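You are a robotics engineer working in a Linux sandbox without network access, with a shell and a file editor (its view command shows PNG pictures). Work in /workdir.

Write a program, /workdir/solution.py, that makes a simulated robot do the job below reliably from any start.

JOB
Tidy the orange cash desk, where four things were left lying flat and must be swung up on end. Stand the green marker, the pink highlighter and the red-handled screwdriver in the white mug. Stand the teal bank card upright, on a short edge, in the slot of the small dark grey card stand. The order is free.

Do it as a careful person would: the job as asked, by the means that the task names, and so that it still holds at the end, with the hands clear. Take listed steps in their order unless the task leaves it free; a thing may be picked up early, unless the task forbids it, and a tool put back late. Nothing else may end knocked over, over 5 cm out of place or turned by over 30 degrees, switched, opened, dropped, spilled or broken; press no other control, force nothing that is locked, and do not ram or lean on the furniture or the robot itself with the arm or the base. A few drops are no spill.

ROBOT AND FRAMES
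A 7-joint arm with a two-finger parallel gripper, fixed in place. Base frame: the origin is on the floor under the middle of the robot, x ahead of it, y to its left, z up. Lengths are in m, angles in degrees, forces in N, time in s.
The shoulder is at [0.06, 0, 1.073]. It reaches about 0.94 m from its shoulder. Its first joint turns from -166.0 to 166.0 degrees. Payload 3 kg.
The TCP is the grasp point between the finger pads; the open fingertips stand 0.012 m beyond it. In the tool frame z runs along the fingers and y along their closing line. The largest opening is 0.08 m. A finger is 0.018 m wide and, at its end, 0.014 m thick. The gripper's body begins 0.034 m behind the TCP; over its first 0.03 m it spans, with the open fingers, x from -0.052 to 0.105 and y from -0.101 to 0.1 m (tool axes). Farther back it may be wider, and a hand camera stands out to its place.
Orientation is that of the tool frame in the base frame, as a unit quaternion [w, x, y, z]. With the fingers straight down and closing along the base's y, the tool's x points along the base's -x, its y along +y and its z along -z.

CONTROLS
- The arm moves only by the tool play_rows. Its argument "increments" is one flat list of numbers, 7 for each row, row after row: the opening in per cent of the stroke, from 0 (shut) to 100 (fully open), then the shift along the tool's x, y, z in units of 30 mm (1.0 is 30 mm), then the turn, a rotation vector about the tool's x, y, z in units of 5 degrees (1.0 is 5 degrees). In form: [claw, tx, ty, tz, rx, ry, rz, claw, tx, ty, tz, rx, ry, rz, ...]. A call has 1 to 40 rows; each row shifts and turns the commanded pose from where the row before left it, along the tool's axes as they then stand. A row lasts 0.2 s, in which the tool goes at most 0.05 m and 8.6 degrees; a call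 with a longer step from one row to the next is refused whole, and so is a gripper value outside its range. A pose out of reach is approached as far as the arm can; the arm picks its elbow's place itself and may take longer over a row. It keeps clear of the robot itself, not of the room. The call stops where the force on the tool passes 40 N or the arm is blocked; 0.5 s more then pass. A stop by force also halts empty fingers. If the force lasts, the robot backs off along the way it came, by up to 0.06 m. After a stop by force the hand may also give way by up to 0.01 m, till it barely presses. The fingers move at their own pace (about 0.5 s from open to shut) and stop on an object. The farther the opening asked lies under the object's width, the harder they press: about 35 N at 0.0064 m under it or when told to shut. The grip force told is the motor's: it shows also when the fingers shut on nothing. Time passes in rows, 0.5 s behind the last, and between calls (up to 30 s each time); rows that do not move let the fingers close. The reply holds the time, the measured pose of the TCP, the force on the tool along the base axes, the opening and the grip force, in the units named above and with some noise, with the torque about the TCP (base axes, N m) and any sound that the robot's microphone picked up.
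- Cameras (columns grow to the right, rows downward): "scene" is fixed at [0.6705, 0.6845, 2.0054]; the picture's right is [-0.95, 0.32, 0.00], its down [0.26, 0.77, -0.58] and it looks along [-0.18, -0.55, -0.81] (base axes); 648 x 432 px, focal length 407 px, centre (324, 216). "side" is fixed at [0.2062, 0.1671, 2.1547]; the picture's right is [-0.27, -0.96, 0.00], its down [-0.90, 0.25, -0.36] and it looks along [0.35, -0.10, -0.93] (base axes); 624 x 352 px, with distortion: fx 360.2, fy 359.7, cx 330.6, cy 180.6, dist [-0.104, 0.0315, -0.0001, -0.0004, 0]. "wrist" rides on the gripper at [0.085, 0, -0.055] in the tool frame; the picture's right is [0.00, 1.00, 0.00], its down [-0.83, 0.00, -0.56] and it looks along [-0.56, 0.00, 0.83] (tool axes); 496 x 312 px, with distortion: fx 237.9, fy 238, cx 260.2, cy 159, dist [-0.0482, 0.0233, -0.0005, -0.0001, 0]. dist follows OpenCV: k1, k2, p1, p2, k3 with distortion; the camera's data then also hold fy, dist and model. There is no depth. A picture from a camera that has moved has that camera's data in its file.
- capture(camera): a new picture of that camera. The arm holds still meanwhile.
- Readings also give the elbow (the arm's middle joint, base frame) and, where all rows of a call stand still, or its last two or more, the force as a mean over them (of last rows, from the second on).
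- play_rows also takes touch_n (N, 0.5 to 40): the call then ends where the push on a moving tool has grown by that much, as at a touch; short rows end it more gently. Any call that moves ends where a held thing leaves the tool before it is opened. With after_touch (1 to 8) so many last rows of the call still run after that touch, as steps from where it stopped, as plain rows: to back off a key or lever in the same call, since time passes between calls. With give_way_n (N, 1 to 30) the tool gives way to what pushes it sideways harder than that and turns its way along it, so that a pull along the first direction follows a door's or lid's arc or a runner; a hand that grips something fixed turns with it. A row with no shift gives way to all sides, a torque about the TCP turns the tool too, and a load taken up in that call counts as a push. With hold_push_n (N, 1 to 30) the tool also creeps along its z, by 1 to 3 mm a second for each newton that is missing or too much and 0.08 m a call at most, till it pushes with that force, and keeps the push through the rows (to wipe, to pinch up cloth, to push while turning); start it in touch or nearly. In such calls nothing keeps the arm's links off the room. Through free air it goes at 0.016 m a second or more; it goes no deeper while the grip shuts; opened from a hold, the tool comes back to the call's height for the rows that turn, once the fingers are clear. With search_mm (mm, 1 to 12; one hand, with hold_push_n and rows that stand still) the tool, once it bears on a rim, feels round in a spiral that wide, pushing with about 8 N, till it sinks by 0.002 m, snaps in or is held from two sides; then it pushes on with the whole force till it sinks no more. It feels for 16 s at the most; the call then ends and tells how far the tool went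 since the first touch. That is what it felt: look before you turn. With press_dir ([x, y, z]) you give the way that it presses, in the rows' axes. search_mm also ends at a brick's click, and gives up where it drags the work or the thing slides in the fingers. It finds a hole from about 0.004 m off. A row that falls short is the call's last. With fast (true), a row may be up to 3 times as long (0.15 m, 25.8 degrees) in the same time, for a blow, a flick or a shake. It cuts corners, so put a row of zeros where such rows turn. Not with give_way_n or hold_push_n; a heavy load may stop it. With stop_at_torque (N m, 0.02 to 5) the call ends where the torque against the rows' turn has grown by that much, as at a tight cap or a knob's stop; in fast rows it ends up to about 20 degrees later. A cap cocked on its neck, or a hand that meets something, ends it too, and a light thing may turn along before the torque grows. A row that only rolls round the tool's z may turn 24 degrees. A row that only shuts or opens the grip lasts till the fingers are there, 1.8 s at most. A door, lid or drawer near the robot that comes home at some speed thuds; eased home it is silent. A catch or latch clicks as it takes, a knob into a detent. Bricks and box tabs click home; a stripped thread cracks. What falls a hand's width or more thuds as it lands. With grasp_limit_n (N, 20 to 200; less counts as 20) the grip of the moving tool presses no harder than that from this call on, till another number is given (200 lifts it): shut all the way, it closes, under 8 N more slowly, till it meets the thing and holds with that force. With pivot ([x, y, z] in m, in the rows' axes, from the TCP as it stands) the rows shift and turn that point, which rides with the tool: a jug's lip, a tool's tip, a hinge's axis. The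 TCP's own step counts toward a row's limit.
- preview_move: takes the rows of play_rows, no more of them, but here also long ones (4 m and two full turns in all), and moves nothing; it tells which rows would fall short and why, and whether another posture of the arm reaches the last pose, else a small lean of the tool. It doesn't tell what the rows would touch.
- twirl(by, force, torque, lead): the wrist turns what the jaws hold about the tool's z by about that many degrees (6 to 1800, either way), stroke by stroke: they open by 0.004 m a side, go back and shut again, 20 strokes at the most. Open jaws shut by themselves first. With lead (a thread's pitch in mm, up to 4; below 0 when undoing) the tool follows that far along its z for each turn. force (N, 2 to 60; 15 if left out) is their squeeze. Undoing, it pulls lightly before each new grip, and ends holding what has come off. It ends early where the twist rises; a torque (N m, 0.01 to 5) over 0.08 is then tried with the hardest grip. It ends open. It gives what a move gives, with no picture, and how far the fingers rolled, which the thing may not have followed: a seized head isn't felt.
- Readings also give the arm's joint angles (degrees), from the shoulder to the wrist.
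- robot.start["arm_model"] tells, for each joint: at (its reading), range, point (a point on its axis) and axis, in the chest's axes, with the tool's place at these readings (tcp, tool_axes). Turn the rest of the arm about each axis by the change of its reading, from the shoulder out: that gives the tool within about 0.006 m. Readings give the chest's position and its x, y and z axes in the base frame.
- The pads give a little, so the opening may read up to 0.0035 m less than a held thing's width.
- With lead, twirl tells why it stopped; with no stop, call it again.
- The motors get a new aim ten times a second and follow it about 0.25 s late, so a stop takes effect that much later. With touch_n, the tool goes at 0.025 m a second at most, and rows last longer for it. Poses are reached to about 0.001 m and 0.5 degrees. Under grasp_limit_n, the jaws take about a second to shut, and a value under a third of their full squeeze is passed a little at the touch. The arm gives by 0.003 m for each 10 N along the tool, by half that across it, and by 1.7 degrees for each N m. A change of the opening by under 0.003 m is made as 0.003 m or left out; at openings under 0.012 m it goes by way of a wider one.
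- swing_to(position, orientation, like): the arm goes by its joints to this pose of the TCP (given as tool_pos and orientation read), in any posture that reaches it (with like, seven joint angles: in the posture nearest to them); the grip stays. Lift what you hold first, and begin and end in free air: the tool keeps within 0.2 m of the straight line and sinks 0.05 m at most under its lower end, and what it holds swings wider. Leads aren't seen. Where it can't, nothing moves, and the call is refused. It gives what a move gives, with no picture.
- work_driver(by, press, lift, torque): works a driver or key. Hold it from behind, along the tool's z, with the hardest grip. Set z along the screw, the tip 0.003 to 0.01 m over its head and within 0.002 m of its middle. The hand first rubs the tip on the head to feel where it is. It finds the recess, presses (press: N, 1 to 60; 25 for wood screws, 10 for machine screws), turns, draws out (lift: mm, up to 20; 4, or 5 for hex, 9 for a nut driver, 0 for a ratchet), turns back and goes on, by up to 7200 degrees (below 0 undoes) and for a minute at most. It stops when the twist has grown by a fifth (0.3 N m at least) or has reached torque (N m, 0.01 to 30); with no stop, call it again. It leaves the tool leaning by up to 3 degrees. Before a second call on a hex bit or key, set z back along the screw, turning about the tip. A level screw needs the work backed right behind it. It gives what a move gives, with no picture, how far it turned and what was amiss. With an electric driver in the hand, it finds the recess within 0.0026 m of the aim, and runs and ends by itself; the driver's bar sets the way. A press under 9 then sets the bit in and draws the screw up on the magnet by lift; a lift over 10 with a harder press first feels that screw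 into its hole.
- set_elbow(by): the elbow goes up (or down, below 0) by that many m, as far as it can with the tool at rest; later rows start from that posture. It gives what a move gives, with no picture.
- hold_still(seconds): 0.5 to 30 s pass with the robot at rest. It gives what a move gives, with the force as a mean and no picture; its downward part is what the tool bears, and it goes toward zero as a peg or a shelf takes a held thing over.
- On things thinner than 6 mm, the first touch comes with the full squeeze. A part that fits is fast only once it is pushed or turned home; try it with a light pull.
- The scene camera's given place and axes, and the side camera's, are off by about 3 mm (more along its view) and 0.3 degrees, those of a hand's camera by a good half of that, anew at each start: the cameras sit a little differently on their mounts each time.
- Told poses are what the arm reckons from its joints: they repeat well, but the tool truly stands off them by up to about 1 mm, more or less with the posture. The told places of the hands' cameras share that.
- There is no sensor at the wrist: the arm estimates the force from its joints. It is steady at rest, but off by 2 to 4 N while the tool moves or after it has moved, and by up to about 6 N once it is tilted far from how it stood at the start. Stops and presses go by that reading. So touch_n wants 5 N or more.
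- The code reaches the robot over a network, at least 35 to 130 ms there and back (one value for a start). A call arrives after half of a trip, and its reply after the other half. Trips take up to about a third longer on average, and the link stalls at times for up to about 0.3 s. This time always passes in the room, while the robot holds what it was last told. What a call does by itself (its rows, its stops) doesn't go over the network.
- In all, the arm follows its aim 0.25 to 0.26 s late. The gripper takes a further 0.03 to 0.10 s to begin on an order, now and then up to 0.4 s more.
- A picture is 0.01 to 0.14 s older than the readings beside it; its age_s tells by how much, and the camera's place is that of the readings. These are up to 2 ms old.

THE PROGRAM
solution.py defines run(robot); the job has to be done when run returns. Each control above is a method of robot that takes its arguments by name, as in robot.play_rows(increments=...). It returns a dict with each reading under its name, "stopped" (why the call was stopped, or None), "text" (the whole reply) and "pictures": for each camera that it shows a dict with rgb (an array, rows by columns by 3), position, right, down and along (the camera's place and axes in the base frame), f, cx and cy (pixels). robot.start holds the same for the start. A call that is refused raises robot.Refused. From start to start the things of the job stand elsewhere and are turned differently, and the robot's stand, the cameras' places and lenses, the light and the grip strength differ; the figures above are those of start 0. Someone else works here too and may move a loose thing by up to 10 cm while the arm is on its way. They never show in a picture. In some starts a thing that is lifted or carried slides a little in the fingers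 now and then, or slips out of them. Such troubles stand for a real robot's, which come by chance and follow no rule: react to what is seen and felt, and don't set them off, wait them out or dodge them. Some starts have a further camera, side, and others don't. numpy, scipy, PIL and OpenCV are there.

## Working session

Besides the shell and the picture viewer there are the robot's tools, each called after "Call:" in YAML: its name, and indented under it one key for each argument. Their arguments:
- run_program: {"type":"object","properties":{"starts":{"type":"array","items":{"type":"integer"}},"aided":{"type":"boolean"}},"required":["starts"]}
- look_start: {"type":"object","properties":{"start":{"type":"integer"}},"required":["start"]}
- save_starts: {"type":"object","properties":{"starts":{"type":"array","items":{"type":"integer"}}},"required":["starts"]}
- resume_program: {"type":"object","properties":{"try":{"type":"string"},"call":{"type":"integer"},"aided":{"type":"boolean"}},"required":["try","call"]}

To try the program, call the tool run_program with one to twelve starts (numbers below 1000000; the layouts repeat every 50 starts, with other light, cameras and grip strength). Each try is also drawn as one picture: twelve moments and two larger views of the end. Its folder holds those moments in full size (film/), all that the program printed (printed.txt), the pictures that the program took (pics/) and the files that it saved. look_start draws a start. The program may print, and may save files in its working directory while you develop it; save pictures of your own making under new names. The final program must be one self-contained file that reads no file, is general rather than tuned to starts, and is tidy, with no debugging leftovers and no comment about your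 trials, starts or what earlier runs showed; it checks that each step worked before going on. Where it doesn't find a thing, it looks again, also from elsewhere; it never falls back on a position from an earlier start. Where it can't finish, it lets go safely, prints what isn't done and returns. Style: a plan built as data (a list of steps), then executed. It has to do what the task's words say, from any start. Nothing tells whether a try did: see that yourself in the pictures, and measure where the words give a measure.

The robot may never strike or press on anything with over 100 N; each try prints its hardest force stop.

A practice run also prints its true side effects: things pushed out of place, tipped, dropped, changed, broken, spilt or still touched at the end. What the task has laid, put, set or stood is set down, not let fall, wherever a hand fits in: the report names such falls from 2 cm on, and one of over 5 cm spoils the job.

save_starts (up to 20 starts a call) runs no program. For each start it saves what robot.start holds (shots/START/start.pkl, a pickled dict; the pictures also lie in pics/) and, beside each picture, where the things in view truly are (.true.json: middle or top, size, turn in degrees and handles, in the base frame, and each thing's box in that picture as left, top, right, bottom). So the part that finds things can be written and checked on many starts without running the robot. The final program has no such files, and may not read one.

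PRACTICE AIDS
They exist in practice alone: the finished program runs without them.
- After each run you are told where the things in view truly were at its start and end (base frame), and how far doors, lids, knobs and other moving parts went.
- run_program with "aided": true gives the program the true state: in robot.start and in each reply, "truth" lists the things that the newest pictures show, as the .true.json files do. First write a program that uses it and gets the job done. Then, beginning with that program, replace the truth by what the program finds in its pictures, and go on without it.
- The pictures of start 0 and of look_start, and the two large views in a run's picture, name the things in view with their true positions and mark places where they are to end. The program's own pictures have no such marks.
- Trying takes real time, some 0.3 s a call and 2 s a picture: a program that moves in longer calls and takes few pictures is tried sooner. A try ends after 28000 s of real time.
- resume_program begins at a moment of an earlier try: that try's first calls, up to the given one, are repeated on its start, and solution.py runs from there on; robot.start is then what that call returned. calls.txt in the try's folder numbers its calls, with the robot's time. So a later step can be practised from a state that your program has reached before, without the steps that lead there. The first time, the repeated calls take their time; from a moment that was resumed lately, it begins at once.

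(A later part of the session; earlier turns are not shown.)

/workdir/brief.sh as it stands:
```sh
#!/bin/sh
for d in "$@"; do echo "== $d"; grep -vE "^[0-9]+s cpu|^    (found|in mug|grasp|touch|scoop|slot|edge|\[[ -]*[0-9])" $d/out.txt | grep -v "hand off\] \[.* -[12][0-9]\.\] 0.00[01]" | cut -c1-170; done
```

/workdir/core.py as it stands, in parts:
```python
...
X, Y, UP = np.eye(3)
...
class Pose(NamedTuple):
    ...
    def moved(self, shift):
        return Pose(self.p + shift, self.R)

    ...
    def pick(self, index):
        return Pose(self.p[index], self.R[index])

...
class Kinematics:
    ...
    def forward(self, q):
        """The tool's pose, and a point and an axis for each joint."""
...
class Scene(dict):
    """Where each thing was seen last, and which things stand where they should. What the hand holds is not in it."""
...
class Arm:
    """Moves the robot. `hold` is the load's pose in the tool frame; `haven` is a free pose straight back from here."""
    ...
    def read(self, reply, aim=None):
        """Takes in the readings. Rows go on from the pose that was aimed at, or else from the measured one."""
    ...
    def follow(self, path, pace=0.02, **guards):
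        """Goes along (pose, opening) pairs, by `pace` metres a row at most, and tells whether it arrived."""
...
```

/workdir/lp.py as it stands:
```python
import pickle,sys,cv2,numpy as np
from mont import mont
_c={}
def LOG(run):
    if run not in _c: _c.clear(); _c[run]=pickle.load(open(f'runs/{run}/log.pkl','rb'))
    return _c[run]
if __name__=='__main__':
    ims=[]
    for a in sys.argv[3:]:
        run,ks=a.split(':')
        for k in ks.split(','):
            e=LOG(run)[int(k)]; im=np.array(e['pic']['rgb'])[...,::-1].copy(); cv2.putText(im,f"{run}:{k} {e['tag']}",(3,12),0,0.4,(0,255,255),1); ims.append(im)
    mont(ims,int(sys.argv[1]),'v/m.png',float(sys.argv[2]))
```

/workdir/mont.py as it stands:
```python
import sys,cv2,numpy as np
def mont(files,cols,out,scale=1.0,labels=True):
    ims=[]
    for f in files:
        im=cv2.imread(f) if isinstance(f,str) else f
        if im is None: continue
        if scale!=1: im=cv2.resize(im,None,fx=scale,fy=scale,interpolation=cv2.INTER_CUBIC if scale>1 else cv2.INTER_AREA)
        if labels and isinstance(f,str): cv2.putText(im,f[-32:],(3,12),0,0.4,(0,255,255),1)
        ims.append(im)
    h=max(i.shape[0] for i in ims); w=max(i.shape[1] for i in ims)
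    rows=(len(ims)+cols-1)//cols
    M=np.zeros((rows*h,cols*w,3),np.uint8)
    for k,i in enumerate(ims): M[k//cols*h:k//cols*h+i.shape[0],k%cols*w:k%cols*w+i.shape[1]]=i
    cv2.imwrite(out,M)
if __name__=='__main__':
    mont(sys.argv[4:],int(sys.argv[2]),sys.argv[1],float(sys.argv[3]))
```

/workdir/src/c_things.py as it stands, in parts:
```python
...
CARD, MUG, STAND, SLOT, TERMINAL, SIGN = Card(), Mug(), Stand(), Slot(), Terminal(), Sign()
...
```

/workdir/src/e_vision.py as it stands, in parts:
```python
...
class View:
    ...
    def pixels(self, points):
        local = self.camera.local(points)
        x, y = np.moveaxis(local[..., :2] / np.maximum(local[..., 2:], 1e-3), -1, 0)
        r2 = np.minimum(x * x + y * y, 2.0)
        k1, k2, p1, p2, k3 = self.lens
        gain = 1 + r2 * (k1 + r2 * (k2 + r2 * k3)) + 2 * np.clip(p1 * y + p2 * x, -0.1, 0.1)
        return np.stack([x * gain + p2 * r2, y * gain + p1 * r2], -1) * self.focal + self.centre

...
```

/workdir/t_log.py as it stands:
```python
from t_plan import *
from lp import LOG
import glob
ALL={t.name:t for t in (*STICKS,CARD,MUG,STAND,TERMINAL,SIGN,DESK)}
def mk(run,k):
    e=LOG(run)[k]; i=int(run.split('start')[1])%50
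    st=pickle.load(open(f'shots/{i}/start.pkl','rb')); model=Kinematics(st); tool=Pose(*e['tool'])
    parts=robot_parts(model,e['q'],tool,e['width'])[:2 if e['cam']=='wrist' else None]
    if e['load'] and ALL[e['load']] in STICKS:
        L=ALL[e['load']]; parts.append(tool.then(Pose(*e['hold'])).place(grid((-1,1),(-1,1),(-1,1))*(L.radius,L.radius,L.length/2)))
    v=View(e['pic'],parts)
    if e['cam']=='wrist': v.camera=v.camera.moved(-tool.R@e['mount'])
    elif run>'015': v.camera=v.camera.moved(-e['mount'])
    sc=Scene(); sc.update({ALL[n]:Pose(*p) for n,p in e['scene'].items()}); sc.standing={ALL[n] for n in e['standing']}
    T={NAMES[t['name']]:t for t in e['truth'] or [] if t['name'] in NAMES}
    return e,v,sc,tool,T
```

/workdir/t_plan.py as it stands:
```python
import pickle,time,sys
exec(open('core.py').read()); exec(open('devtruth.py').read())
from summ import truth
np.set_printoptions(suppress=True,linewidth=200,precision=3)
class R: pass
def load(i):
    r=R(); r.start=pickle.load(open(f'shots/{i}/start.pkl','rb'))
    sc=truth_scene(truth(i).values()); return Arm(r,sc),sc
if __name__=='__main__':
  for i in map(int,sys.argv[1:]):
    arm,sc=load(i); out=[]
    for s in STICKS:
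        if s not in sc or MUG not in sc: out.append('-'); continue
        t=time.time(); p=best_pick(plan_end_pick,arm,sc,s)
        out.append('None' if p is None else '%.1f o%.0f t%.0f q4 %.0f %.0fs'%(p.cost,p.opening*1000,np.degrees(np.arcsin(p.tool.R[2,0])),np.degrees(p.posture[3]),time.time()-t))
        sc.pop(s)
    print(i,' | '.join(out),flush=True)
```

Call:
run_program:
  starts: [5,6,9,10,11,12]
  aided: true

```text
start 5: the program ran to its end; ended at 397 s after 227 calls; force stops 0; side effects: none; picture: runs/015_start5/film.png
truly, at the start (base frame, m): marker pen middle [0.456, -0.134, 1.119], turned 48.0 degrees; mug middle [0.817, -0.383, 1.157], turned 30.0 degrees; highlighter middle [0.564, -0.247, 1.118], turned 128.0 degrees; cross screwdriver middle [0.462, -0.328, 1.117], turned -135.0 degrees; bank card middle [0.511, -0.037, 1.11], turned -135.0 degrees; payment card stand first well top [0.209, -0.428, 1.122], turned -135.0 degrees; card terminal clear key middle [0.296, -0.266, 1.153], slid to -0.0 (shut 0.0, open 0.003); card terminal seven key middle [0.314, -0.284, 1.153], slid to -0.0 (shut 0.0, open 0.003); card terminal four key middle [0.332, -0.303, 1.153], slid to -0.0 (shut 0.0, open 0.003); card terminal zero key middle [0.277, -0.284, 1.153], slid to -0.0 (shut 0.0, open 0.003); card terminal one key middle [0.351, -0.321, 1.153], slid to -0.0 (shut 0.0, open 0.003); card terminal eight key middle [0.296, -0.303, 1.153], slid to -0.0 (shut 0.0, open 0.003); card terminal five key middle [0.314, -0.321, 1.153], slid to -0.0 (shut 0.0, open 0.003); card terminal enter key middle [0.259, -0.303, 1.153], slid to -0.0 (shut 0.0, open 0.003); card terminal two key middle [0.332, -0.339, 1.153], slid to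 -0.0 (shut 0.0, open 0.003); card terminal nine key middle [0.277, -0.321, 1.153], slid to -0.0 (shut 0.0, open 0.003)
truly, at the end (base frame, m): marker pen middle [0.798, -0.372, 1.184], turned 101.0 degrees; mug middle [0.817, -0.383, 1.157], turned 30.0 degrees; highlighter middle [0.803, -0.414, 1.178], turned 83.0 degrees; cross screwdriver middle [0.777, -0.394, 1.186], turned 98.0 degrees; bank card middle [0.208, -0.431, 1.165], turned 45.0 degrees; payment card stand first well top [0.206, -0.43, 1.122], turned -135.0 degrees; card terminal one key middle [0.351, -0.321, 1.153], slid to -0.0 (shut 0.0, open 0.003); card terminal two key middle [0.332, -0.339, 1.153], slid to -0.0 (shut 0.0, open 0.003); pay sign middle [0.421, -0.64, 1.153], turned -135.0 degrees; card terminal middle [0.336, -0.343, 1.141], turned -135.0 degrees; card terminal four key middle [0.332, -0.303, 1.153], slid to -0.0 (shut 0.0, open 0.003); card terminal three key middle [0.314, -0.358, 1.153], slid to -0.0 (shut 0.0, open 0.003); cash desk upper drawer middle [0.691, -0.387, 0.926], slid to 0.0 (shut 0.0, open 0.328); card terminal five key middle [0.314, -0.321, 1.153], slid to -0.0 (shut 0.0, open 0.003); card terminal seven key middle [0.314, -0.284, 1.153], slid to -0.0 (shut 0.0, open 0.003); card terminal six key middle [0.296, -0.339, 1.153], slid to -0.0 (shut 0.0, open 0.003)
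truly, parts that move: card terminal clear key slides from 0 (shut) to 3 (open) mm: -0 at the start, -0 to -0 on the way, -0 at the end; card terminal seven key slides from 0 (shut) to 3 (open) mm: -0 at the start, -0 to -0 on the way, -0 at the end; card terminal four key slides from 0 (shut) to 3 (open) mm: -0 at the start, -0 to -0 on the way, -0 at the end; card terminal zero key slides from 0 (shut) to 3 (open) mm: -0 at the start, -0 to -0 on the way, -0 at the end; card terminal one key slides from 0 (shut) to 3 (open) mm: -0 at the start, -0 to -0 on the way, -0 at the end; card terminal eight key slides from 0 (shut) to 3 (open) mm: -0 at the start, -0 to -0 on the way, -0 at the end; card terminal five key slides from 0 (shut) to 3 (open) mm: -0 at the start, -0 to -0 on the way, -0 at the end; card terminal enter key slides from 0 (shut) to 3 (open) mm: -0 at the start, -0 to -0 on the way, -0 at the end

start 6: the program ran to its end; ended at 513 s after 312 calls; force stops 0; side effects: none; picture: runs/015_start6/film.png
truly, at the start (base frame, m): marker pen middle [0.504, 0.28, 1.119], turned -2.0 degrees; mug middle [0.744, 0.285, 1.157], turned 83.0 degrees; highlighter middle [0.721, 0.429, 1.118], turned 117.0 degrees; cross screwdriver middle [0.659, 0.195, 1.117], turned -90.0 degrees; bank card middle [0.487, 0.435, 1.11], turned -90.0 degrees; payment card stand first well top [0.55, -0.055, 1.122], turned -90.0 degrees; card terminal enter key middle [0.497, 0.069, 1.153], slid to -0.0 (shut 0.0, open 0.003); payment card stand middle [0.55, -0.055, 1.131], turned -90.0 degrees; card terminal nine key middle [0.523, 0.069, 1.153], slid to -0.0 (shut 0.0, open 0.003); card terminal zero key middle [0.497, 0.095, 1.153],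 slid to -0.0 (shut 0.0, open 0.003); card terminal six key middle [0.549, 0.069, 1.153], slid to -0.0 (shut 0.0, open 0.003); card terminal eight key middle [0.523, 0.095, 1.153], slid to -0.0 (shut 0.0, open 0.003); card terminal clear key middle [0.497, 0.121, 1.153], slid to -0.0 (shut 0.0, open 0.003); card terminal five key middle [0.549, 0.095, 1.153], slid to -0.0 (shut 0.0, open 0.003); card terminal three key middle [0.575, 0.069, 1.153], slid to -0.0 (shut 0.0, open 0.003); card terminal seven key middle [0.523, 0.121, 1.153], slid to -0.0 (shut 0.0, open 0.003)
truly, at the end (base frame, m): marker pen middle [0.747, 0.269, 1.185], turned 106.0 degrees; mug middle [0.756, 0.265, 1.157], turned 74.0 degrees; highlighter middle [0.772, 0.336, 1.119], turned 118.0 degrees; cross screwdriver middle [0.765, 0.227, 1.187], turned 139.0 degrees; bank card middle [0.55, -0.054, 1.165], turned 90.0 degrees; payment card stand first well top [0.55, -0.053, 1.122], turned -90.0 degrees; card terminal one key middle [0.575, 0.121, 1.153], slid to -0.0 (shut 0.0, open 0.003); card terminal four key middle [0.549, 0.121, 1.153], slid to -0.0 (shut 0.0, open 0.003); card terminal two key middle [0.575, 0.095, 1.153], slid to -0.0 (shut 0.0, open 0.003); card terminal seven key middle [0.523, 0.121, 1.153], slid to -0.0 (shut 0.0, open 0.003); card terminal five key middle [0.549, 0.095, 1.153], slid to -0.0 (shut 0.0, open 0.003); card terminal middle [0.58, 0.095, 1.141], turned -90.0 degrees; card terminal clear key middle [0.497, 0.121, 1.153], slid to -0.0 (shut 0.0, open 0.003); card terminal eight key middle [0.523, 0.095, 1.153], slid to -0.0 (shut 0.0, open 0.003); card terminal three key middle [0.575, 0.069, 1.153], slid to -0.0 (shut 0.0, open 0.003); card terminal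 six key middle [0.549, 0.069, 1.153], slid to -0.0 (shut 0.0, open 0.003)
truly, parts that move: card terminal enter key slides from 0 (shut) to 3 (open) mm: -0 at the start, -0 to -0 on the way, -0 at the end; card terminal nine key slides from 0 (shut) to 3 (open) mm: -0 at the start, -0 to -0 on the way, -0 at the end; card terminal zero key slides from 0 (shut) to 3 (open) mm: -0 at the start, -0 to -0 on the way, -0 at the end; card terminal six key slides from 0 (shut) to 3 (open) mm: -0 at the start, -0 to -0 on the way, -0 at the end; card terminal eight key slides from 0 (shut) to 3 (open) mm: -0 at the start, -0 to -0 on the way, -0 at the end; card terminal clear key slides from 0 (shut) to 3 (open) mm: -0 at the start, -0 to -0 on the way, -0 at the end; card terminal five key slides from 0 (shut) to 3 (open) mm: -0 at the start, -0 to -0 on the way, -0 at the end; card terminal three key slides from 0 (shut) to 3 (open) mm: -0 at the start, -0 to -0 on the way, -0 at the end

start 9: the program ran to its end; ended at 371 s after 228 calls; force stops 0; side effects: none; picture: runs/015_start9/film.png
truly, at the start (base frame, m): marker pen middle [0.142, 0.607, 1.119], turned -115.0 degrees; mug middle [0.246, 0.813, 1.157], turned -60.0 degrees; highlighter middle [0.457, 0.58, 1.118], turned 69.0 degrees; cross screwdriver middle [0.328, 0.462, 1.117], turned -45.0 degrees; bank card middle [0.037, 0.511, 1.11], turned -45.0 degrees; payment card stand first well top [0.428, 0.209, 1.122], turned -45.0 degrees; card terminal clear key middle [0.266, 0.296, 1.153], slid to -0.0 (shut 0.0, open 0.003); card terminal seven key middle [0.284, 0.314, 1.153], slid to -0.0 (shut 0.0, open 0.003); card terminal four key middle [0.303, 0.332, 1.153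], slid to -0.0 (shut 0.0, open 0.003); card terminal zero key middle [0.284, 0.277, 1.153], slid to -0.0 (shut 0.0, open 0.003); card terminal one key middle [0.321, 0.351, 1.153], slid to -0.0 (shut 0.0, open 0.003); card terminal eight key middle [0.303, 0.296, 1.153], slid to -0.0 (shut 0.0, open 0.003); card terminal five key middle [0.321, 0.314, 1.153], slid to -0.0 (shut 0.0, open 0.003); card terminal two key middle [0.339, 0.332, 1.153], slid to -0.0 (shut 0.0, open 0.003); card terminal enter key middle [0.303, 0.259, 1.153], slid to -0.0 (shut 0.0, open 0.003); card terminal nine key middle [0.321, 0.277, 1.153], slid to -0.0 (shut 0.0, open 0.003)
truly, at the end (base frame, m): marker pen middle [0.257, 0.816, 1.184], turned -49.0 degrees; mug middle [0.246, 0.813, 1.157], turned -60.0 degrees; highlighter middle [0.222, 0.843, 1.178], turned -46.0 degrees; cross screwdriver middle [0.219, 0.809, 1.188], turned 175.0 degrees; bank card middle [0.428, 0.211, 1.165], turned 135.0 degrees; payment card stand first well top [0.426, 0.21, 1.122], turned -45.0 degrees
truly, parts that move: card terminal clear key slides from 0 (shut) to 3 (open) mm: -0 at the start, -0 to -0 on the way, -0 at the end; card terminal seven key slides from 0 (shut) to 3 (open) mm: -0 at the start, -0 to -0 on the way, -0 at the end; card terminal four key slides from 0 (shut) to 3 (open) mm: -0 at the start, -0 to -0 on the way, -0 at the end; card terminal zero key slides from 0 (shut) to 3 (open) mm: -0 at the start, -0 to -0 on the way, -0 at the end; card terminal one key slides from 0 (shut) to 3 (open) mm: -0 at the start, -0 to -0 on the way, -0 at the end; card terminal eight key slides from 0 (shut) to 3 (open) mm: -0 at the start, -0 to -0 on the way, -0 at the end; card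 terminal five key slides from 0 (shut) to 3 (open) mm: -0 at the start, -0 to -0 on the way, -0 at the end; card terminal two key slides from 0 (shut) to 3 (open) mm: -0 at the start, -0 to -0 on the way, -0 at the end

start 10: the program ran to its end; ended at 354 s after 215 calls; force stops 0; side effects: none; picture: runs/015_start10/film.png
truly, at the start (base frame, m): marker pen middle [0.514, 0.41, 1.119], turned 74.0 degrees; mug middle [0.819, 0.396, 1.157], turned 57.0 degrees; highlighter middle [0.743, 0.067, 1.118], turned -153.0 degrees; cross screwdriver middle [0.609, 0.145, 1.117], turned -90.0 degrees; bank card middle [0.437, 0.385, 1.11], turned -90.0 degrees; payment card stand first well top [0.5, -0.105, 1.122], turned -90.0 degrees; card terminal enter key middle [0.447, 0.019, 1.153], slid to -0.0 (shut 0.0, open 0.003); card terminal zero key middle [0.447, 0.045, 1.153], slid to -0.0 (shut 0.0, open 0.003); card terminal clear key middle [0.447, 0.071, 1.153], slid to -0.0 (shut 0.0, open 0.003); card terminal nine key middle [0.473, 0.019, 1.153], slid to -0.0 (shut 0.0, open 0.003); card terminal eight key middle [0.473, 0.045, 1.153], slid to -0.0 (shut 0.0, open 0.003); card terminal seven key middle [0.473, 0.071, 1.153], slid to -0.0 (shut 0.0, open 0.003); card terminal six key middle [0.499, 0.019, 1.153], slid to -0.0 (shut 0.0, open 0.003); card terminal five key middle [0.499, 0.045, 1.153], slid to -0.0 (shut 0.0, open 0.003); card terminal four key middle [0.499, 0.071, 1.153], slid to -0.0 (shut 0.0, open 0.003); card terminal three key middle [0.525, 0.019, 1.153], slid to -0.0 (shut 0.0, open 0.003)
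truly, at the end (base frame, m): marker pen middle [0.801, 0.404, 1.184], turned -63.0 degrees; mug middle [0.819, 0.396, 1.157], turned 57.0 degrees; highlighter middle [0.826, 0.365, 1.178], turned -64.0 degrees; cross screwdriver middle [0.793, 0.363, 1.187], turned 126.0 degrees; bank card middle [0.498, -0.107, 1.165], turned 90.0 degrees; payment card stand first well top [0.5, -0.107, 1.122], turned -90.0 degrees; card terminal one key middle [0.525, 0.071, 1.153], slid to -0.0 (shut 0.0, open 0.003); card terminal two key middle [0.525, 0.045, 1.153], slid to -0.0 (shut 0.0, open 0.003); card terminal four key middle [0.499, 0.071, 1.153], slid to -0.0 (shut 0.0, open 0.003); card terminal middle [0.53, 0.045, 1.141], turned -90.0 degrees; card terminal five key middle [0.499, 0.045, 1.153], slid to -0.0 (shut 0.0, open 0.003); card terminal three key middle [0.525, 0.019, 1.153], slid to -0.0 (shut 0.0, open 0.003); card terminal seven key middle [0.473, 0.071, 1.153], slid to -0.0 (shut 0.0, open 0.003); cash desk upper drawer middle [0.812, 0.265, 0.926], slid to 0.0 (shut 0.0, open 0.328); card terminal six key middle [0.499, 0.019, 1.153], slid to -0.0 (shut 0.0, open 0.003); card terminal eight key middle [0.473, 0.045, 1.153], slid to -0.0 (shut 0.0, open 0.003)
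truly, parts that move: card terminal enter key slides from 0 (shut) to 3 (open) mm: -0 at the start, -0 to -0 on the way, -0 at the end; card terminal zero key slides from 0 (shut) to 3 (open) mm: -0 at the start, -0 to -0 on the way, -0 at the end; card terminal clear key slides from 0 (shut) to 3 (open) mm: -0 at the start, -0 to -0 on the way, -0 at the end; card terminal nine key slides from 0 (shut) to 3 (open) mm: -0 at the start, -0 to -0 on the way, -0 at the end; card terminal eight key slides from 0 (shut) to 3 (open) mm: -0 at the start, -0 to -0 on the way, -0 at the end; card terminal seven key slides from 0 (shut) to 3 (open) mm: -0 at the start, -0 to -0 on the way, -0 at the end; card terminal six key slides from 0 (shut) to 3 (open) mm: -0 at the start, -0 to -0 on the way, -0 at the end; card terminal five key slides from 0 (shut) to 3 (open) mm: -0 at the start, -0 to -0 on the way, -0 at the end

start 11: the program ran to its end; ended at 447 s after 274 calls; force stops 0; side effects: none; picture: runs/015_start11/film.png
truly, at the start (base frame, m): marker pen middle [0.52, 0.411, 1.119], turned 17.0 degrees; mug middle [0.736, 0.258, 1.157], turned -26.0 degrees; highlighter middle [0.532, 0.208, 1.118], turned -129.0 degrees; cross screwdriver middle [0.559, 0.095, 1.117], turned -90.0 degrees; bank card middle [0.387, 0.335, 1.11], turned -90.0 degrees; payment card stand first well top [0.45, -0.155, 1.122], turned -90.0 degrees; card terminal zero key middle [0.397, -0.005, 1.153], slid to -0.0 (shut 0.0, open 0.003); card terminal enter key middle [0.397, -0.031, 1.153], slid to -0.0 (shut 0.0, open 0.003); card terminal clear key middle [0.397, 0.021, 1.153], slid to -0.0 (shut 0.0, open 0.003); card terminal eight key middle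 [0.423, -0.005, 1.153], slid to -0.0 (shut 0.0, open 0.003); card terminal nine key middle [0.423, -0.031, 1.153], slid to -0.0 (shut 0.0, open 0.003); card terminal seven key middle [0.423, 0.021, 1.153], slid to -0.0 (shut 0.0, open 0.003); card terminal five key middle [0.449, -0.005, 1.153], slid to -0.0 (shut 0.0, open 0.003); card terminal six key middle [0.449, -0.031, 1.153], slid to -0.0 (shut 0.0, open 0.003); card terminal four key middle [0.449, 0.021, 1.153], slid to -0.0 (shut 0.0, open 0.003); card terminal two key middle [0.475, -0.005, 1.153], slid to -0.0 (shut 0.0, open 0.003)
truly, at the end (base frame, m): marker pen middle [0.715, 0.275, 1.177], turned -43.0 degrees; mug middle [0.736, 0.258, 1.157], turned -26.0 degrees; highlighter middle [0.727, 0.288, 1.178], turned -116.0 degrees; cross screwdriver middle [0.701, 0.259, 1.184], turned 88.0 degrees; bank card middle [0.448, -0.153, 1.165], turned 90.0 degrees; payment card stand first well top [0.449, -0.154, 1.122], turned -90.0 degrees; card terminal one key middle [0.475, 0.021, 1.153], slid to -0.0 (shut 0.0, open 0.003); card terminal two key middle [0.475, -0.005, 1.153], slid to -0.0 (shut 0.0, open 0.003); card terminal middle [0.48, -0.005, 1.141], turned -90.0 degrees; card terminal four key middle [0.449, 0.021, 1.153], slid to -0.0 (shut 0.0, open 0.003); card terminal three key middle [0.475, -0.031, 1.153], slid to -0.0 (shut 0.0, open 0.003); pay sign middle [0.75, -0.155, 1.153], turned -90.0 degrees; card terminal five key middle [0.449, -0.005, 1.153], slid to -0.0 (shut 0.0, open 0.003); card terminal six key middle [0.449, -0.031, 1.153], slid to -0.0 (shut 0.0, open 0.003); card terminal seven key middle [0.423, 0.021, 1.153], slid to -0.0 (shut 0.0, open 0.003); card terminal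 eight key middle [0.423, -0.005, 1.153], slid to -0.0 (shut 0.0, open 0.003)
truly, parts that move: card terminal zero key slides from 0 (shut) to 3 (open) mm: -0 at the start, -0 to -0 on the way, -0 at the end; card terminal enter key slides from 0 (shut) to 3 (open) mm: -0 at the start, -0 to -0 on the way, -0 at the end; card terminal clear key slides from 0 (shut) to 3 (open) mm: -0 at the start, -0 to -0 on the way, -0 at the end; card terminal eight key slides from 0 (shut) to 3 (open) mm: -0 at the start, -0 to -0 on the way, -0 at the end; card terminal nine key slides from 0 (shut) to 3 (open) mm: -0 at the start, -0 to -0 on the way, -0 at the end; card terminal seven key slides from 0 (shut) to 3 (open) mm: -0 at the start, -0 to -0 on the way, -0 at the end; card terminal five key slides from 0 (shut) to 3 (open) mm: -0 at the start, -0 to -0 on the way, -0 at the end; card terminal six key slides from 0 (shut) to 3 (open) mm: -0 at the start, -0 to -0 on the way, -0 at the end

start 12: the program ran to its end; ended at 388 s after 233 calls; force stops 0; side effects: none; picture: runs/015_start12/film.png
truly, at the start (base frame, m): marker pen middle [0.506, 0.245, 1.119], turned -143.0 degrees; mug middle [0.66, 0.299, 1.157], turned 116.0 degrees; highlighter middle [0.735, 0.116, 1.118], turned 74.0 degrees; cross screwdriver middle [0.559, 0.145, 1.117], turned -90.0 degrees; bank card middle [0.387, 0.385, 1.11], turned -90.0 degrees; payment card stand first well top [0.45, -0.105, 1.122], turned -90.0 degrees; card terminal clear key middle [0.397, 0.071, 1.153], slid to -0.0 (shut 0.0, open 0.003); card terminal zero key middle [0.397, 0.045, 1.153], slid to -0.0 (shut 0.0, open 0.003); card terminal seven key middle [0.423, 0.071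, 1.153], slid to -0.0 (shut 0.0, open 0.003)
truly, at the end (base frame, m): marker pen middle [0.68, 0.262, 1.184], turned -74.0 degrees; mug middle [0.66, 0.299, 1.157], turned 116.0 degrees; highlighter middle [0.677, 0.296, 1.178], turned 173.0 degrees; cross screwdriver middle [0.664, 0.276, 1.176], turned 91.0 degrees; bank card middle [0.451, -0.107, 1.165], turned 91.0 degrees; payment card stand first well top [0.45, -0.108, 1.122], turned -90.0 degrees; card terminal one key middle [0.475, 0.071, 1.153], slid to -0.0 (shut 0.0, open 0.003); card terminal two key middle [0.475, 0.045, 1.153], slid to -0.0 (shut 0.0, open 0.003); card terminal four key middle [0.449, 0.071, 1.153], slid to -0.0 (shut 0.0, open 0.003); card terminal middle [0.48, 0.045, 1.141], turned -90.0 degrees; card terminal three key middle [0.475, 0.019, 1.153], slid to -0.0 (shut 0.0, open 0.003); card terminal five key middle [0.449, 0.045, 1.153], slid to -0.0 (shut 0.0, open 0.003); card terminal seven key middle [0.423, 0.071, 1.153], slid to -0.0 (shut 0.0, open 0.003); card terminal six key middle [0.449, 0.019, 1.153], slid to -0.0 (shut 0.0, open 0.003); card terminal eight key middle [0.423, 0.045, 1.153], slid to -0.0 (shut 0.0, open 0.003); card terminal clear key middle [0.397, 0.071, 1.153], slid to -0.0 (shut 0.0, open 0.003)
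truly, parts that move: card terminal clear key slides from 0 (shut) to 3 (open) mm: -0 at the start, -0 to -0 on the way, -0 at the end; card terminal zero key slides from 0 (shut) to 3 (open) mm: -0 at the start, -0 to -0 on the way, -0 at the end; card terminal seven key slides from 0 (shut) to 3 (open) mm: -0 at the start, -0 to -0 on the way, -0 at the end; card terminal four key slides from 0 (shut) to 3 (open) mm: -0 at the start, -0 to -0 on the way, -0 at the end; card terminal eight key slides from 0 (shut) to 3 (open) mm: -0 at the start, -0 to -0 on the way, -0 at the end; card terminal enter key slides from 0 (shut) to 3 (open) mm: -0 at the start, -0 to -0 on the way, -0 at the end; card terminal one key slides from 0 (shut) to 3 (open) mm: -0 at the start, -0 to -0 on the way, -0 at the end; card terminal five key slides from 0 (shut) to 3 (open) mm: -0 at the start, -0 to -0 on the way, -0 at the end
```

```bash
cd /workdir && ./brief.sh runs/015_start{5,9,10,11,12}; sed -n '2,45p' runs/015_start6/out.txt | cut -c1-170
```

```text
== runs/015_start5
spy grasp run.<locals>.<lambda>() takes 4 positional arguments but 5 were given
spy grasp run.<locals>.<lambda>() takes 4 positional arguments but 5 were given
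    [other posture] [-42.1, 7.4, 5.8, 75.7, 10.9, 76.4, -183.8] [ -48.    8.   12.   76.   10.   76. -183.]
spy grasp run.<locals>.<lambda>() takes 4 positional arguments but 5 were given
    [other posture] [-25.1, 4.3, -32.1, 82.1, -18.0, 114.3, -50.4] [-33.   4. -24.  82. -19. 114. -50.]
teal bank card, slide_over_edge: the teal bank card is no longer where it was
    [other posture] [-10.7, 1.7, -30.9, 90.9, -9.9, 78.9, -124.1] [ -19.    2.  -22.   91.  -10.   79. -124.]
All four things stand where they should.
END 396.5 [('green', [1.116, 1.253], 102), ('cool', [1.11, 1.205], 0), ('pink', [1.116, 1.24], 81), ('red', [1.115, 1.258], 14), ('teal', [1.122, 1.208], 3), ('dark', [1.
== runs/015_start9
    [other posture] [81.4, -3.4, 5.3, 76.9, 24.2, 84.8, 82.6] [89. -4. -2. 77. 24. 84. 83.]
    [other posture] [80.3, 26.0, 10.8, 49.1, -24.6, 78.7, -68.4] [ 84.  26.   5.  50. -21.  78. -69.]
spy grasp run.<locals>.<lambda>() takes 4 positional arguments but 5 were given
spy grasp run.<locals>.<lambda>() takes 4 positional arguments but 5 were given
    [refused] swing_to [71.3, 18.7, 0.4, 70.2, 43.4, 42.3, -73.8] [77.6, 36.0, -11.3, 47.6, 66.6, 44.3, -55.1]
green marker, stand_in_mug: it found no way there; nothing moved
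spy grasp run.<locals>.<lambda>() takes 4 positional arguments but 5 were given
    [other posture] [67.6, -3.7, -3.7, 92.7, -6.5, 55.5, -84.8] [ 75.  -4. -10.  93.  -7.  55. -85.]
All four things stand where they should.
END 370.6 [('green', [1.116, 1.253], 100), ('cool', [1.11, 1.205], 0), ('pink', [1.116, 1.24], 82), ('red', [1.116, 1.26], 9), ('teal', [1.122, 1.208], 2), ('dark', [1.11
== runs/015_start10
    [other posture] [20.6, -0.6, 31.8, 67.6, -32.3, 110.9, -88.5] [ 13.  -1.  39.  68. -32. 110. -88.]
    [other posture] [-1.5, 6.5, 6.5, 63.6, -17.0, 80.1, -146.1] [  -8.    7.   13.   63.  -18.   80. -146.]
spy grasp run.<locals>.<lambda>() takes 4 positional arguments but 5 were given
    [other posture] [30.8, -2.5, 7.0, 106.8, 6.7, 67.9, -39.1] [ 41.  -3.  -3. 107.   6.  68. -39.]
spy grasp run.<locals>.<lambda>() takes 4 positional arguments but 5 were given
    [refused] swing_to [32.6, 16.7, 0.7, 78.4, -29.3, 52.9, -76.8] [37.7, 35.9, -9.5, 50.0, -63.4, 37.5, -115.3]
green marker, stand_in_mug: it found no way there; nothing moved
    [other posture] [4.0, 30.3, 16.1, 48.9, 25.0, 71.8, -190.7] [   7.   30.   10.   49.   29.   72. -192.]
spy grasp run.<locals>.<lambda>() takes 4 positional arguments but 5 were given
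    [other posture] [27.6, 6.0, 1.0, 88.6, -48.2, 58.3, -37.4] [ 35.   6.  -7.  89. -47.  57. -38.]
    [other posture] [30.4, -1.4, -22.7, 92.3, -26.9, 108.6, -63.7] [ 20.  -1. -13.  92. -27. 109. -64.]
    [in hand off] [ 0. -0. -6.] 0.0011 pic 72
    [in hand off] [ 0. -0. -6.] 0.0011 pic 73
All four things stand where they should.
END 353.9 [('green', [1.115, 1.253], 96), ('cool', [1.11, 1.205], 0), ('pink', [1.116, 1.24], 96), ('red', [1.115, 1.259], 12), ('teal', [1.122, 1.208], 2), ('dark', [1.1
== runs/015_start11
    [other posture] [-16.6, 2.5, 4.1, 63.1, 45.2, 97.0, 102.2] [-10.   2.  -2.  64.  45.  97. 102.]
spy grasp run.<locals>.<lambda>() takes 4 positional arguments but 5 were given
    [other posture] [24.2, -4.7, -1.5, 93.0, 6.0, 56.5, -5.7] [32. -5. -9. 93.  5. 56. -5.]
    [other posture] [23.3, -2.7, -1.6, 95.4, 3.6, 34.8, -4.9] [31. -3. -9. 96.  3. 35. -4.]
    [other posture] [20.2, -1.4, 33.1, 91.7, -23.0, 79.8, -110.7] [  12.   -2.   41.   92.  -22.   80. -111.]
spy grasp run.<locals>.<lambda>() takes 4 positional arguments but 5 were given
spy grasp run.<locals>.<lambda>() takes 4 positional arguments but 5 were given
red-handled screwdriver, stand_in_mug: the red-handled screwdriver met something on its way into the mug
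    [in hand off] [-3.  1.  4.] 0.0125 pic 61
    [in hand off] [-3.  1.  4.] 0.0125 pic 62
    [other posture] [6.6, 0.5, 8.2, 83.5, 11.4, 68.9, -119.7] [  16.    0.   -1.   83.   11.   69. -120.]
    [other posture] [8.0, -5.7, 18.8, 93.3, -18.9, 106.8, -54.5] [ 16.  -5.  11.  93. -19. 107. -54.]
    [other posture] [25.0, 3.5, 35.5, 83.1, -19.7, 112.1, -47.8] [ 38.   3.  22.  83. -19. 112. -48.]
teal bank card, slide_over_edge: something is in the way above the teal bank card
    [other posture] [-11.1, -3.1, -12.7, 87.5, 1.7, 114.4, -5.7] [-20.  -3.  -4.  88.   2. 114.  -6.]
teal bank card, slide_over_edge: something is in the way above the teal bank card
    [other posture] [-7.0, -52.7, -34.4, 130.9, 16.6, 80.4, 29.3] [  2. -58. -38. 131.   9.  78.  37.]
All four things stand where they should.
END 446.8 [('green', [1.113, 1.242], 75), ('cool', [1.11, 1.205], 0), ('pink', [1.116, 1.24], 83), ('red', [1.114, 1.254], 21), ('teal', [1.122, 1.208], 3), ('dark', [1.1
== runs/015_start12
    [other posture] [34.6, 11.9, -34.7, 57.3, -11.5, 89.3, -141.5] [  40.   13.  -41.   58.  -10.   89. -142.]
spy grasp run.<locals>.<lambda>() takes 4 positional arguments but 5 were given
    [other posture] [15.0, -2.9, 13.9, 103.7, -66.6, 30.2, -111.2] [  28.   -3.    2.  104.  -67.   31. -111.]
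    [other posture] [21.0, -5.0, 9.9, 90.9, -14.2, 67.6, -145.9] [  27.   -5.    4.   91.  -15.   68. -145.]
spy grasp run.<locals>.<lambda>() takes 4 positional arguments but 5 were given
    [stop] play_rows stopped in row 7: the held thing left the tool; the commanded pose is now the measured one [0.512, 0.1449, 1.1752] [0.7, -0.1, -2.1] 199.5
red-handled screwdriver, pick_up: the red-handled screwdriver slipped out of the fingers
    [other posture] [14.5, -2.3, 0.5, 93.9, 11.8, 82.7, 59.5] [24. -2. -8. 94. 12. 82. 59.]
    [truly moved] red-handled screwdriver [0.558, 0.102, 1.117] [0.675, 0.103, 1.117] push red 56
spy grasp run.<locals>.<lambda>() takes 4 positional arguments but 5 were given
All four things stand where they should.
END 388.3 [('green', [1.116, 1.253], 100), ('cool', [1.11, 1.205], 0), ('pink', [1.117, 1.24], 88), ('red', [1.113, 1.24], 34), ('teal', [1.122, 1.208], 1), ('dark', [1.1
    [-2.   0.9  0. ] [ 0.  -0.8 -0.2] [0.3 1.4 0. ] orange de  card term  white mug err [-1  0  0] card stan err [1 0 0] sign  teal bank err [-1  1  0] pink high err [-2 
21s cpu27 p8 locate pink
    found white mug [ 0.314 -0.047  0.   ] err [ 1 -1  0]
    found pink highlighter [0.29  0.118 0.008] err [-2  3  0]
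46s cpu29 p13 pick_up pink
46s cpu30 p13 push pink
    [truly moved] pink highlighter [0.721, 0.429, 1.118] [0.735, 0.405, 1.119] push pink 13
    found pink highlighter [0.305 0.092 0.008] err [ 0  0 -1]
65s cpu34 p14 push pink
    [truly moved] pink highlighter [0.735, 0.405, 1.119] [0.747, 0.384, 1.119] push pink 14
    found pink highlighter [0.318 0.07  0.008] err [ 0 -1 -1]
83s cpu38 p15 push pink
pink highlighter, pick_up: found no way to get at the pink highlighter
83s cpu41 p15 locate pink
    found white mug [ 0.313 -0.047  0.   ] err [ 0 -1  0]
    [other posture] [24.4, 5.1, -8.5, 77.6, 8.0, 69.5, -124.8] [  35.    5.  -20.   78.   10.   69. -126.]
    found pink highlighter [0.316 0.07  0.008] err [-2 -1 -1]
95s cpu44 p20 pick_up pink
95s cpu44 p20 push pink
    [truly moved] white mug [0.744, 0.285, 1.157] [0.75, 0.274, 1.157] push pink 20
    [truly moved] pink highlighter [0.747, 0.384, 1.119] [0.76, 0.358, 1.119] push pink 20
    found pink highlighter [0.331 0.045 0.008] err [ 0  0 -1]
113s cpu48 p21 push pink
pink highlighter, pick_up: found no way to get at the pink highlighter
113s cpu51 p21 locate pink
    found white mug [ 0.315 -0.057  0.   ] err [-1 -1  0]
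    found pink highlighter [0.331 0.046 0.008] err [ 0  1 -1]
123s cpu54 p26 pick_up pink
123s cpu55 p26 push pink
pink highlighter, pick_up: found no way to get at the pink highlighter
123s cpu58 p26 locate pink
    found white mug [ 0.316 -0.057  0.   ] err [ 0 -1  0]
    found pink highlighter [0.332 0.046 0.008] err [ 1  1 -1]
137s cpu61 p31 pick_up pink
137s cpu61 p31 push pink
pink highlighter, pick_up: found no way to get at the pink highlighter
137s cpu64 p31 locate pink
    found white mug [ 0.316 -0.057  0.   ] err [ 0 -1  0]
    found pink highlighter [0.33  0.046 0.008] err [-1  1 -1]
149s cpu67 p36 pick_up pink
149s cpu68 p36 push pink
    [truly moved] white mug [0.75, 0.274, 1.157] [0.756, 0.265, 1.157] push pink 36
    [truly moved] pink highlighter [0.76, 0.358, 1.119] [0.772, 0.336, 1.119] push pink 36
    found pink highlighter [0.343 0.023 0.008] err [ 0  0 -1]
```

```bash
cd /workdir && cat core.py > solution.py && cat >> solution.py <<'EOF'


def run(robot):
    np.set_printoptions(suppress=True,linewidth=200,precision=3)
    arm=Arm(robot,Scene())
    def go(q,dz=0,like=True,shift=0):
        a=arm.model.forward(np.radians(q))[0].pick(0).moved(dz*UP+shift)
        kw=dict(position=a.p.tolist(),orientation=np.roll(Rotation.from_matrix(a.R).as_quat(),1).tolist())
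        if like: kw['like']=list(map(float,q))
        try: r=robot.swing_to(**kw); arm.read(r); print('ok',a.p,dz,like,r['joint angles']); return True
        except robot.Refused as e: print('REFUSED',a.p,dz,like,e); return False
    A=np.array([32.6, 16.7, 0.7, 78.4, -29.3, 52.9, -76.8]); B=np.array([37.7, 35.9, -9.5, 50.0, -63.4, 37.5, -115.3])
    go(A)
    for k in range(3):
        if go(B): go(A)
    for kw in (dict(like=False),dict(dz=0.003),dict(dz=0.03),dict(dz=0.08),dict(shift=-0.02*X)):
        if go(B,**kw): go(A)
    go((A+B)/2); go(B); go(0.1*A+0.9*B); go(B)
    a=arm.model.forward(np.radians(B))[0].pick(0); print(arm.follow([(a,0.08)]),np.degrees(arm.q))
EOF
```

```text
(no output)
```

Call:
run_program:
  starts: [10]
  aided: true

```text
start 10: the program ran to its end; ended at 11 s after 15 calls; force stops 0; side effects: none; picture: runs/016_start10/film.png
truly, at the start (base frame, m): marker pen middle [0.514, 0.41, 1.119], turned 74.0 degrees; mug middle [0.819, 0.396, 1.157], turned 57.0 degrees; highlighter middle [0.743, 0.067, 1.118], turned -153.0 degrees; cross screwdriver middle [0.609, 0.145, 1.117], turned -90.0 degrees; bank card middle [0.437, 0.385, 1.11], turned -90.0 degrees; payment card stand first well top [0.5, -0.105, 1.122], turned -90.0 degrees; card terminal enter key middle [0.447, 0.019, 1.153], slid to -0.0 (shut 0.0, open 0.003); card terminal zero key middle [0.447, 0.045, 1.153], slid to -0.0 (shut 0.0, open 0.003); card terminal clear key middle [0.447, 0.071, 1.153], slid to -0.0 (shut 0.0, open 0.003); card terminal nine key middle [0.473, 0.019, 1.153], slid to -0.0 (shut 0.0, open 0.003); card terminal eight key middle [0.473, 0.045, 1.153], slid to -0.0 (shut 0.0, open 0.003); card terminal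 seven key middle [0.473, 0.071, 1.153], slid to -0.0 (shut 0.0, open 0.003); card terminal six key middle [0.499, 0.019, 1.153], slid to -0.0 (shut 0.0, open 0.003); card terminal five key middle [0.499, 0.045, 1.153], slid to -0.0 (shut 0.0, open 0.003); card terminal four key middle [0.499, 0.071, 1.153], slid to -0.0 (shut 0.0, open 0.003); card terminal three key middle [0.525, 0.019, 1.153], slid to -0.0 (shut 0.0, open 0.003)
truly, at the end (base frame, m): marker pen middle [0.514, 0.41, 1.119], turned 74.0 degrees; mug middle [0.819, 0.396, 1.157], turned 57.0 degrees; highlighter middle [0.743, 0.067, 1.118], turned -153.0 degrees; cross screwdriver middle [0.609, 0.145, 1.117], turned -90.0 degrees; bank card middle [0.437, 0.385, 1.11], turned -90.0 degrees; payment card stand first well top [0.5, -0.105, 1.122], turned -90.0 degrees
truly, parts that move: card terminal enter key slides from 0 (shut) to 3 (open) mm: -0 at the start, -0 to -0 on the way, -0 at the end; card terminal zero key slides from 0 (shut) to 3 (open) mm: -0 at the start, -0 to -0 on the way, -0 at the end; card terminal clear key slides from 0 (shut) to 3 (open) mm: -0 at the start, -0 to -0 on the way, -0 at the end; card terminal nine key slides from 0 (shut) to 3 (open) mm: -0 at the start, -0 to -0 on the way, -0 at the end; card terminal eight key slides from 0 (shut) to 3 (open) mm: -0 at the start, -0 to -0 on the way, -0 at the end; card terminal seven key slides from 0 (shut) to 3 (open) mm: -0 at the start, -0 to -0 on the way, -0 at the end; card terminal six key slides from 0 (shut) to 3 (open) mm: -0 at the start, -0 to -0 on the way, -0 at the end; card terminal five key slides from 0 (shut) to 3 (open) mm: -0 at the start, -0 to -0 on the way, -0 at the end
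ok [0.714 0.362 1.285] 0 True [29.7, 16.9, 4.3, 77.9, -30.5, 53.7, -76.3]
REFUSED [0.803 0.406 1.389] 0 True it found no way there; nothing moved
REFUSED [0.803 0.406 1.389] 0 True it found no way there; nothing moved
REFUSED [0.803 0.406 1.389] 0 True it found no way there; nothing moved
REFUSED [0.803 0.406 1.389] 0 False it found no way there; nothing moved
REFUSED [0.803 0.406 1.392] 0.003 True it found no way there; nothing moved
REFUSED [0.803 0.406 1.419] 0.03 True it found no way there; nothing moved
REFUSED [0.803 0.406 1.469] 0.08 True it found no way there; nothing moved
ok [0.783 0.406 1.389] 0 True [35.9, 30.0, -3.7, 58.2, -71.5, 39.0, -109.8]
ok [0.714 0.362 1.285] 0 True [28.8, 16.5, 5.3, 78.7, -31.1, 53.0, -75.6]
ok [0.777 0.373 1.341] 0 True [33.2, 26.3, -1.6, 64.1, -47.5, 45.8, -96.0]
ok [0.803 0.406 1.389] 0 True [36.2, 35.7, -6.7, 50.2, -65.4, 38.0, -114.9]
ok [0.801 0.397 1.381] 0 True [35.4, 33.9, -5.5, 52.8, -61.9, 39.3, -110.9]
ok [0.803 0.406 1.389] 0 True [36.3, 35.6, -6.8, 50.3, -65.4, 37.9, -114.6]
True [  36.2   36.    -6.8   49.7  -65.5   38.  -115.1]
```

```bash
cd /workdir && sed -n '/pick_up red/,/scoop_up/p' runs/015_start11/out.txt | grep -vE "other posture|spy|found" | cut -c1-150; sed -n '/stand_in_mug red/,/locate teal/p' runs/015_start12/out.txt | grep -vE "other posture|spy|found" | cut -c1-150; for d in runs/01[45]_start*; do echo $d $(grep -A3 "stand_in_mug red" $d/out.txt | grep touch) $(grep -o "'red', \[[0-9., ]*\], [0-9]*" $d/out.txt); done; sed -n '/square_up/,$p' runs/015_start10/out.txt | head -12 | cut -c1-100
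```

```text
187s cpu71 p46 pick_up red
203s cpu74 p49 stand_in_mug red
    touch [-1.8  1.7 47.4]
red-handled screwdriver, stand_in_mug: the red-handled screwdriver met something on its way into the mug
    in mug pink 0.34 err [ 3  2 -2] lean 13.0 [1.116, 1.24]
    in mug green 0.51 err [ 16 -12   4] lean 17.0 [1.113, 1.241]
232s cpu81 p57 stand_in_mug red
    touch [ 0.6 -2.4  9.1]
    [in hand off] [-3.  1.  4.] 0.0125 pic 61
    [in hand off] [-3.  1.  4.] 0.0125 pic 62
264s cpu85 p63 check_mug red
    in mug pink 0.49 err [ 1  0 -1] lean 4.0 [1.116, 1.24]
    in mug green 0.46 err [ 14 -18   6] lean 9.0 [1.113, 1.242]
    in mug red 0.42 err [-1  4  0] lean 20.0 [1.114, 1.254]
272s cpu90 p65 locate teal
280s cpu91 p68 slide_over_edge teal
    scoop 0.111 [-0. 30.] -1.0
    touch [-0.4 -0.4 23.1]
teal bank card, slide_over_edge: something is in the way above the teal bank card
336s cpu103 p79 locate teal
340s cpu104 p82 slide_over_edge teal
    scoop 0.114 [-0. 42.] -1.0
    touch [0.1 0.  1.3]
teal bank card, slide_over_edge: something is in the way above the teal bank card
356s cpu108 p85 locate teal
361s cpu109 p88 slide_over_edge teal
    scoop 0.088 [-0. 30.] -1.0
385s cpu114 p93 scoop_up teal
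260s cpu86 p61 stand_in_mug red
    touch [ 0.2 -1.3  7.7]
286s cpu90 p67 check_mug red
    in mug pink 0.53 err [ 2  2 -1] lean 8.0 [1.117, 1.24]
    in mug green 0.48 err [-3  3 -1] lean 12.0 [1.116, 1.253]
    in mug red 0.57 err [ 2 -2  7] lean 23.0 [1.113, 1.24]
294s cpu94 p69 locate teal
runs/014_start1 touch [-1.9 -1.4 4.4] 'red', [1.115, 1.259], 11
runs/014_start2 touch [-1.8 -1.3 5.1] 'red', [1.115, 1.26], 9
runs/014_start3 touch [1.1 0.7 3.5] 'red', [1.115, 1.26], 10
runs/014_start4 touch [-0.6 2.7 5. ] 'red', [1.116, 1.26], 8
runs/014_start5 touch [-1.5 -0.3 3.7] 'red', [1.115, 1.26], 9
runs/014_start6 'red', [1.114, 1.258], 16
runs/014_start7 'red', [1.115, 1.259], 11
runs/014_start8 touch [2.6 1. 3.5] 'red', [1.115, 1.259], 13
runs/015_start10 touch [-1.1 2.2 5.5] 'red', [1.115, 1.259], 12
runs/015_start11 touch [-1.8 1.7 47.4] touch [ 0.6 -2.4 9.1] 'red', [1.114, 1.254], 21
runs/015_start12 touch [ 0.2 -1.3 7.7] 'red', [1.113, 1.24], 34
runs/015_start5 touch [0.6 2.2 5.2] 'red', [1.115, 1.258], 14
runs/015_start6 'red', [1.115, 1.259], 11
runs/015_start9 touch [ 0.7 -1.2 8.4] 'red', [1.116, 1.26], 9
311s cpu99 p74 square_up teal
    touch [-0.1 -0.1 11.9]
    [in hand off] [  0.  -0. -18.] 0.0011 pic 74
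    edge 0.31 err [0 0 0]
329s cpu99 p75 stand_in_slot teal
    slot 0.8 err [ 0 -2  0]
    touch [-0.1 -0.   3.1]
342s cpu100 p76 check_slot teal
345s cpu100 p77 check_all cool
    found white mug [0.427 0.115 0.   ] err [ 2 -2  0]
    in mug pink 0.59 err [ 0  2 -2] lean 12.0 [1.116, 1.24]
    in mug green 0.33 err [ 5 -6 -3] lean 16.0 [1.115, 1.253]
```

```bash
cd /workdir && cat > t_mug.py <<'EOF'
from t_log import *
from mont import mont
ims=[]
for a in sys.argv[1:]:
    run,ks=a.split(':')
    for k in map(int,ks.split(',')):
        e,v,sc,tool,T=mk(run,k); u,w=v.pixels(sc[MUG].p+0.09*UP).astype(int)
        im=np.pad(np.array(e['pic']['rgb'])[...,::-1],((90,90),(90,90),(0,0)))[w:w+180,u:u+180]
        ims.append(cv2.resize(im,None,fx=2,fy=2,interpolation=cv2.INTER_CUBIC))
mont(ims,4,'v/m.png')
EOF
python3 t_mug.py 015_start11:55,56,63,64 015_start10:79,80 015_start12:67,68
```

```text
(no output)
```

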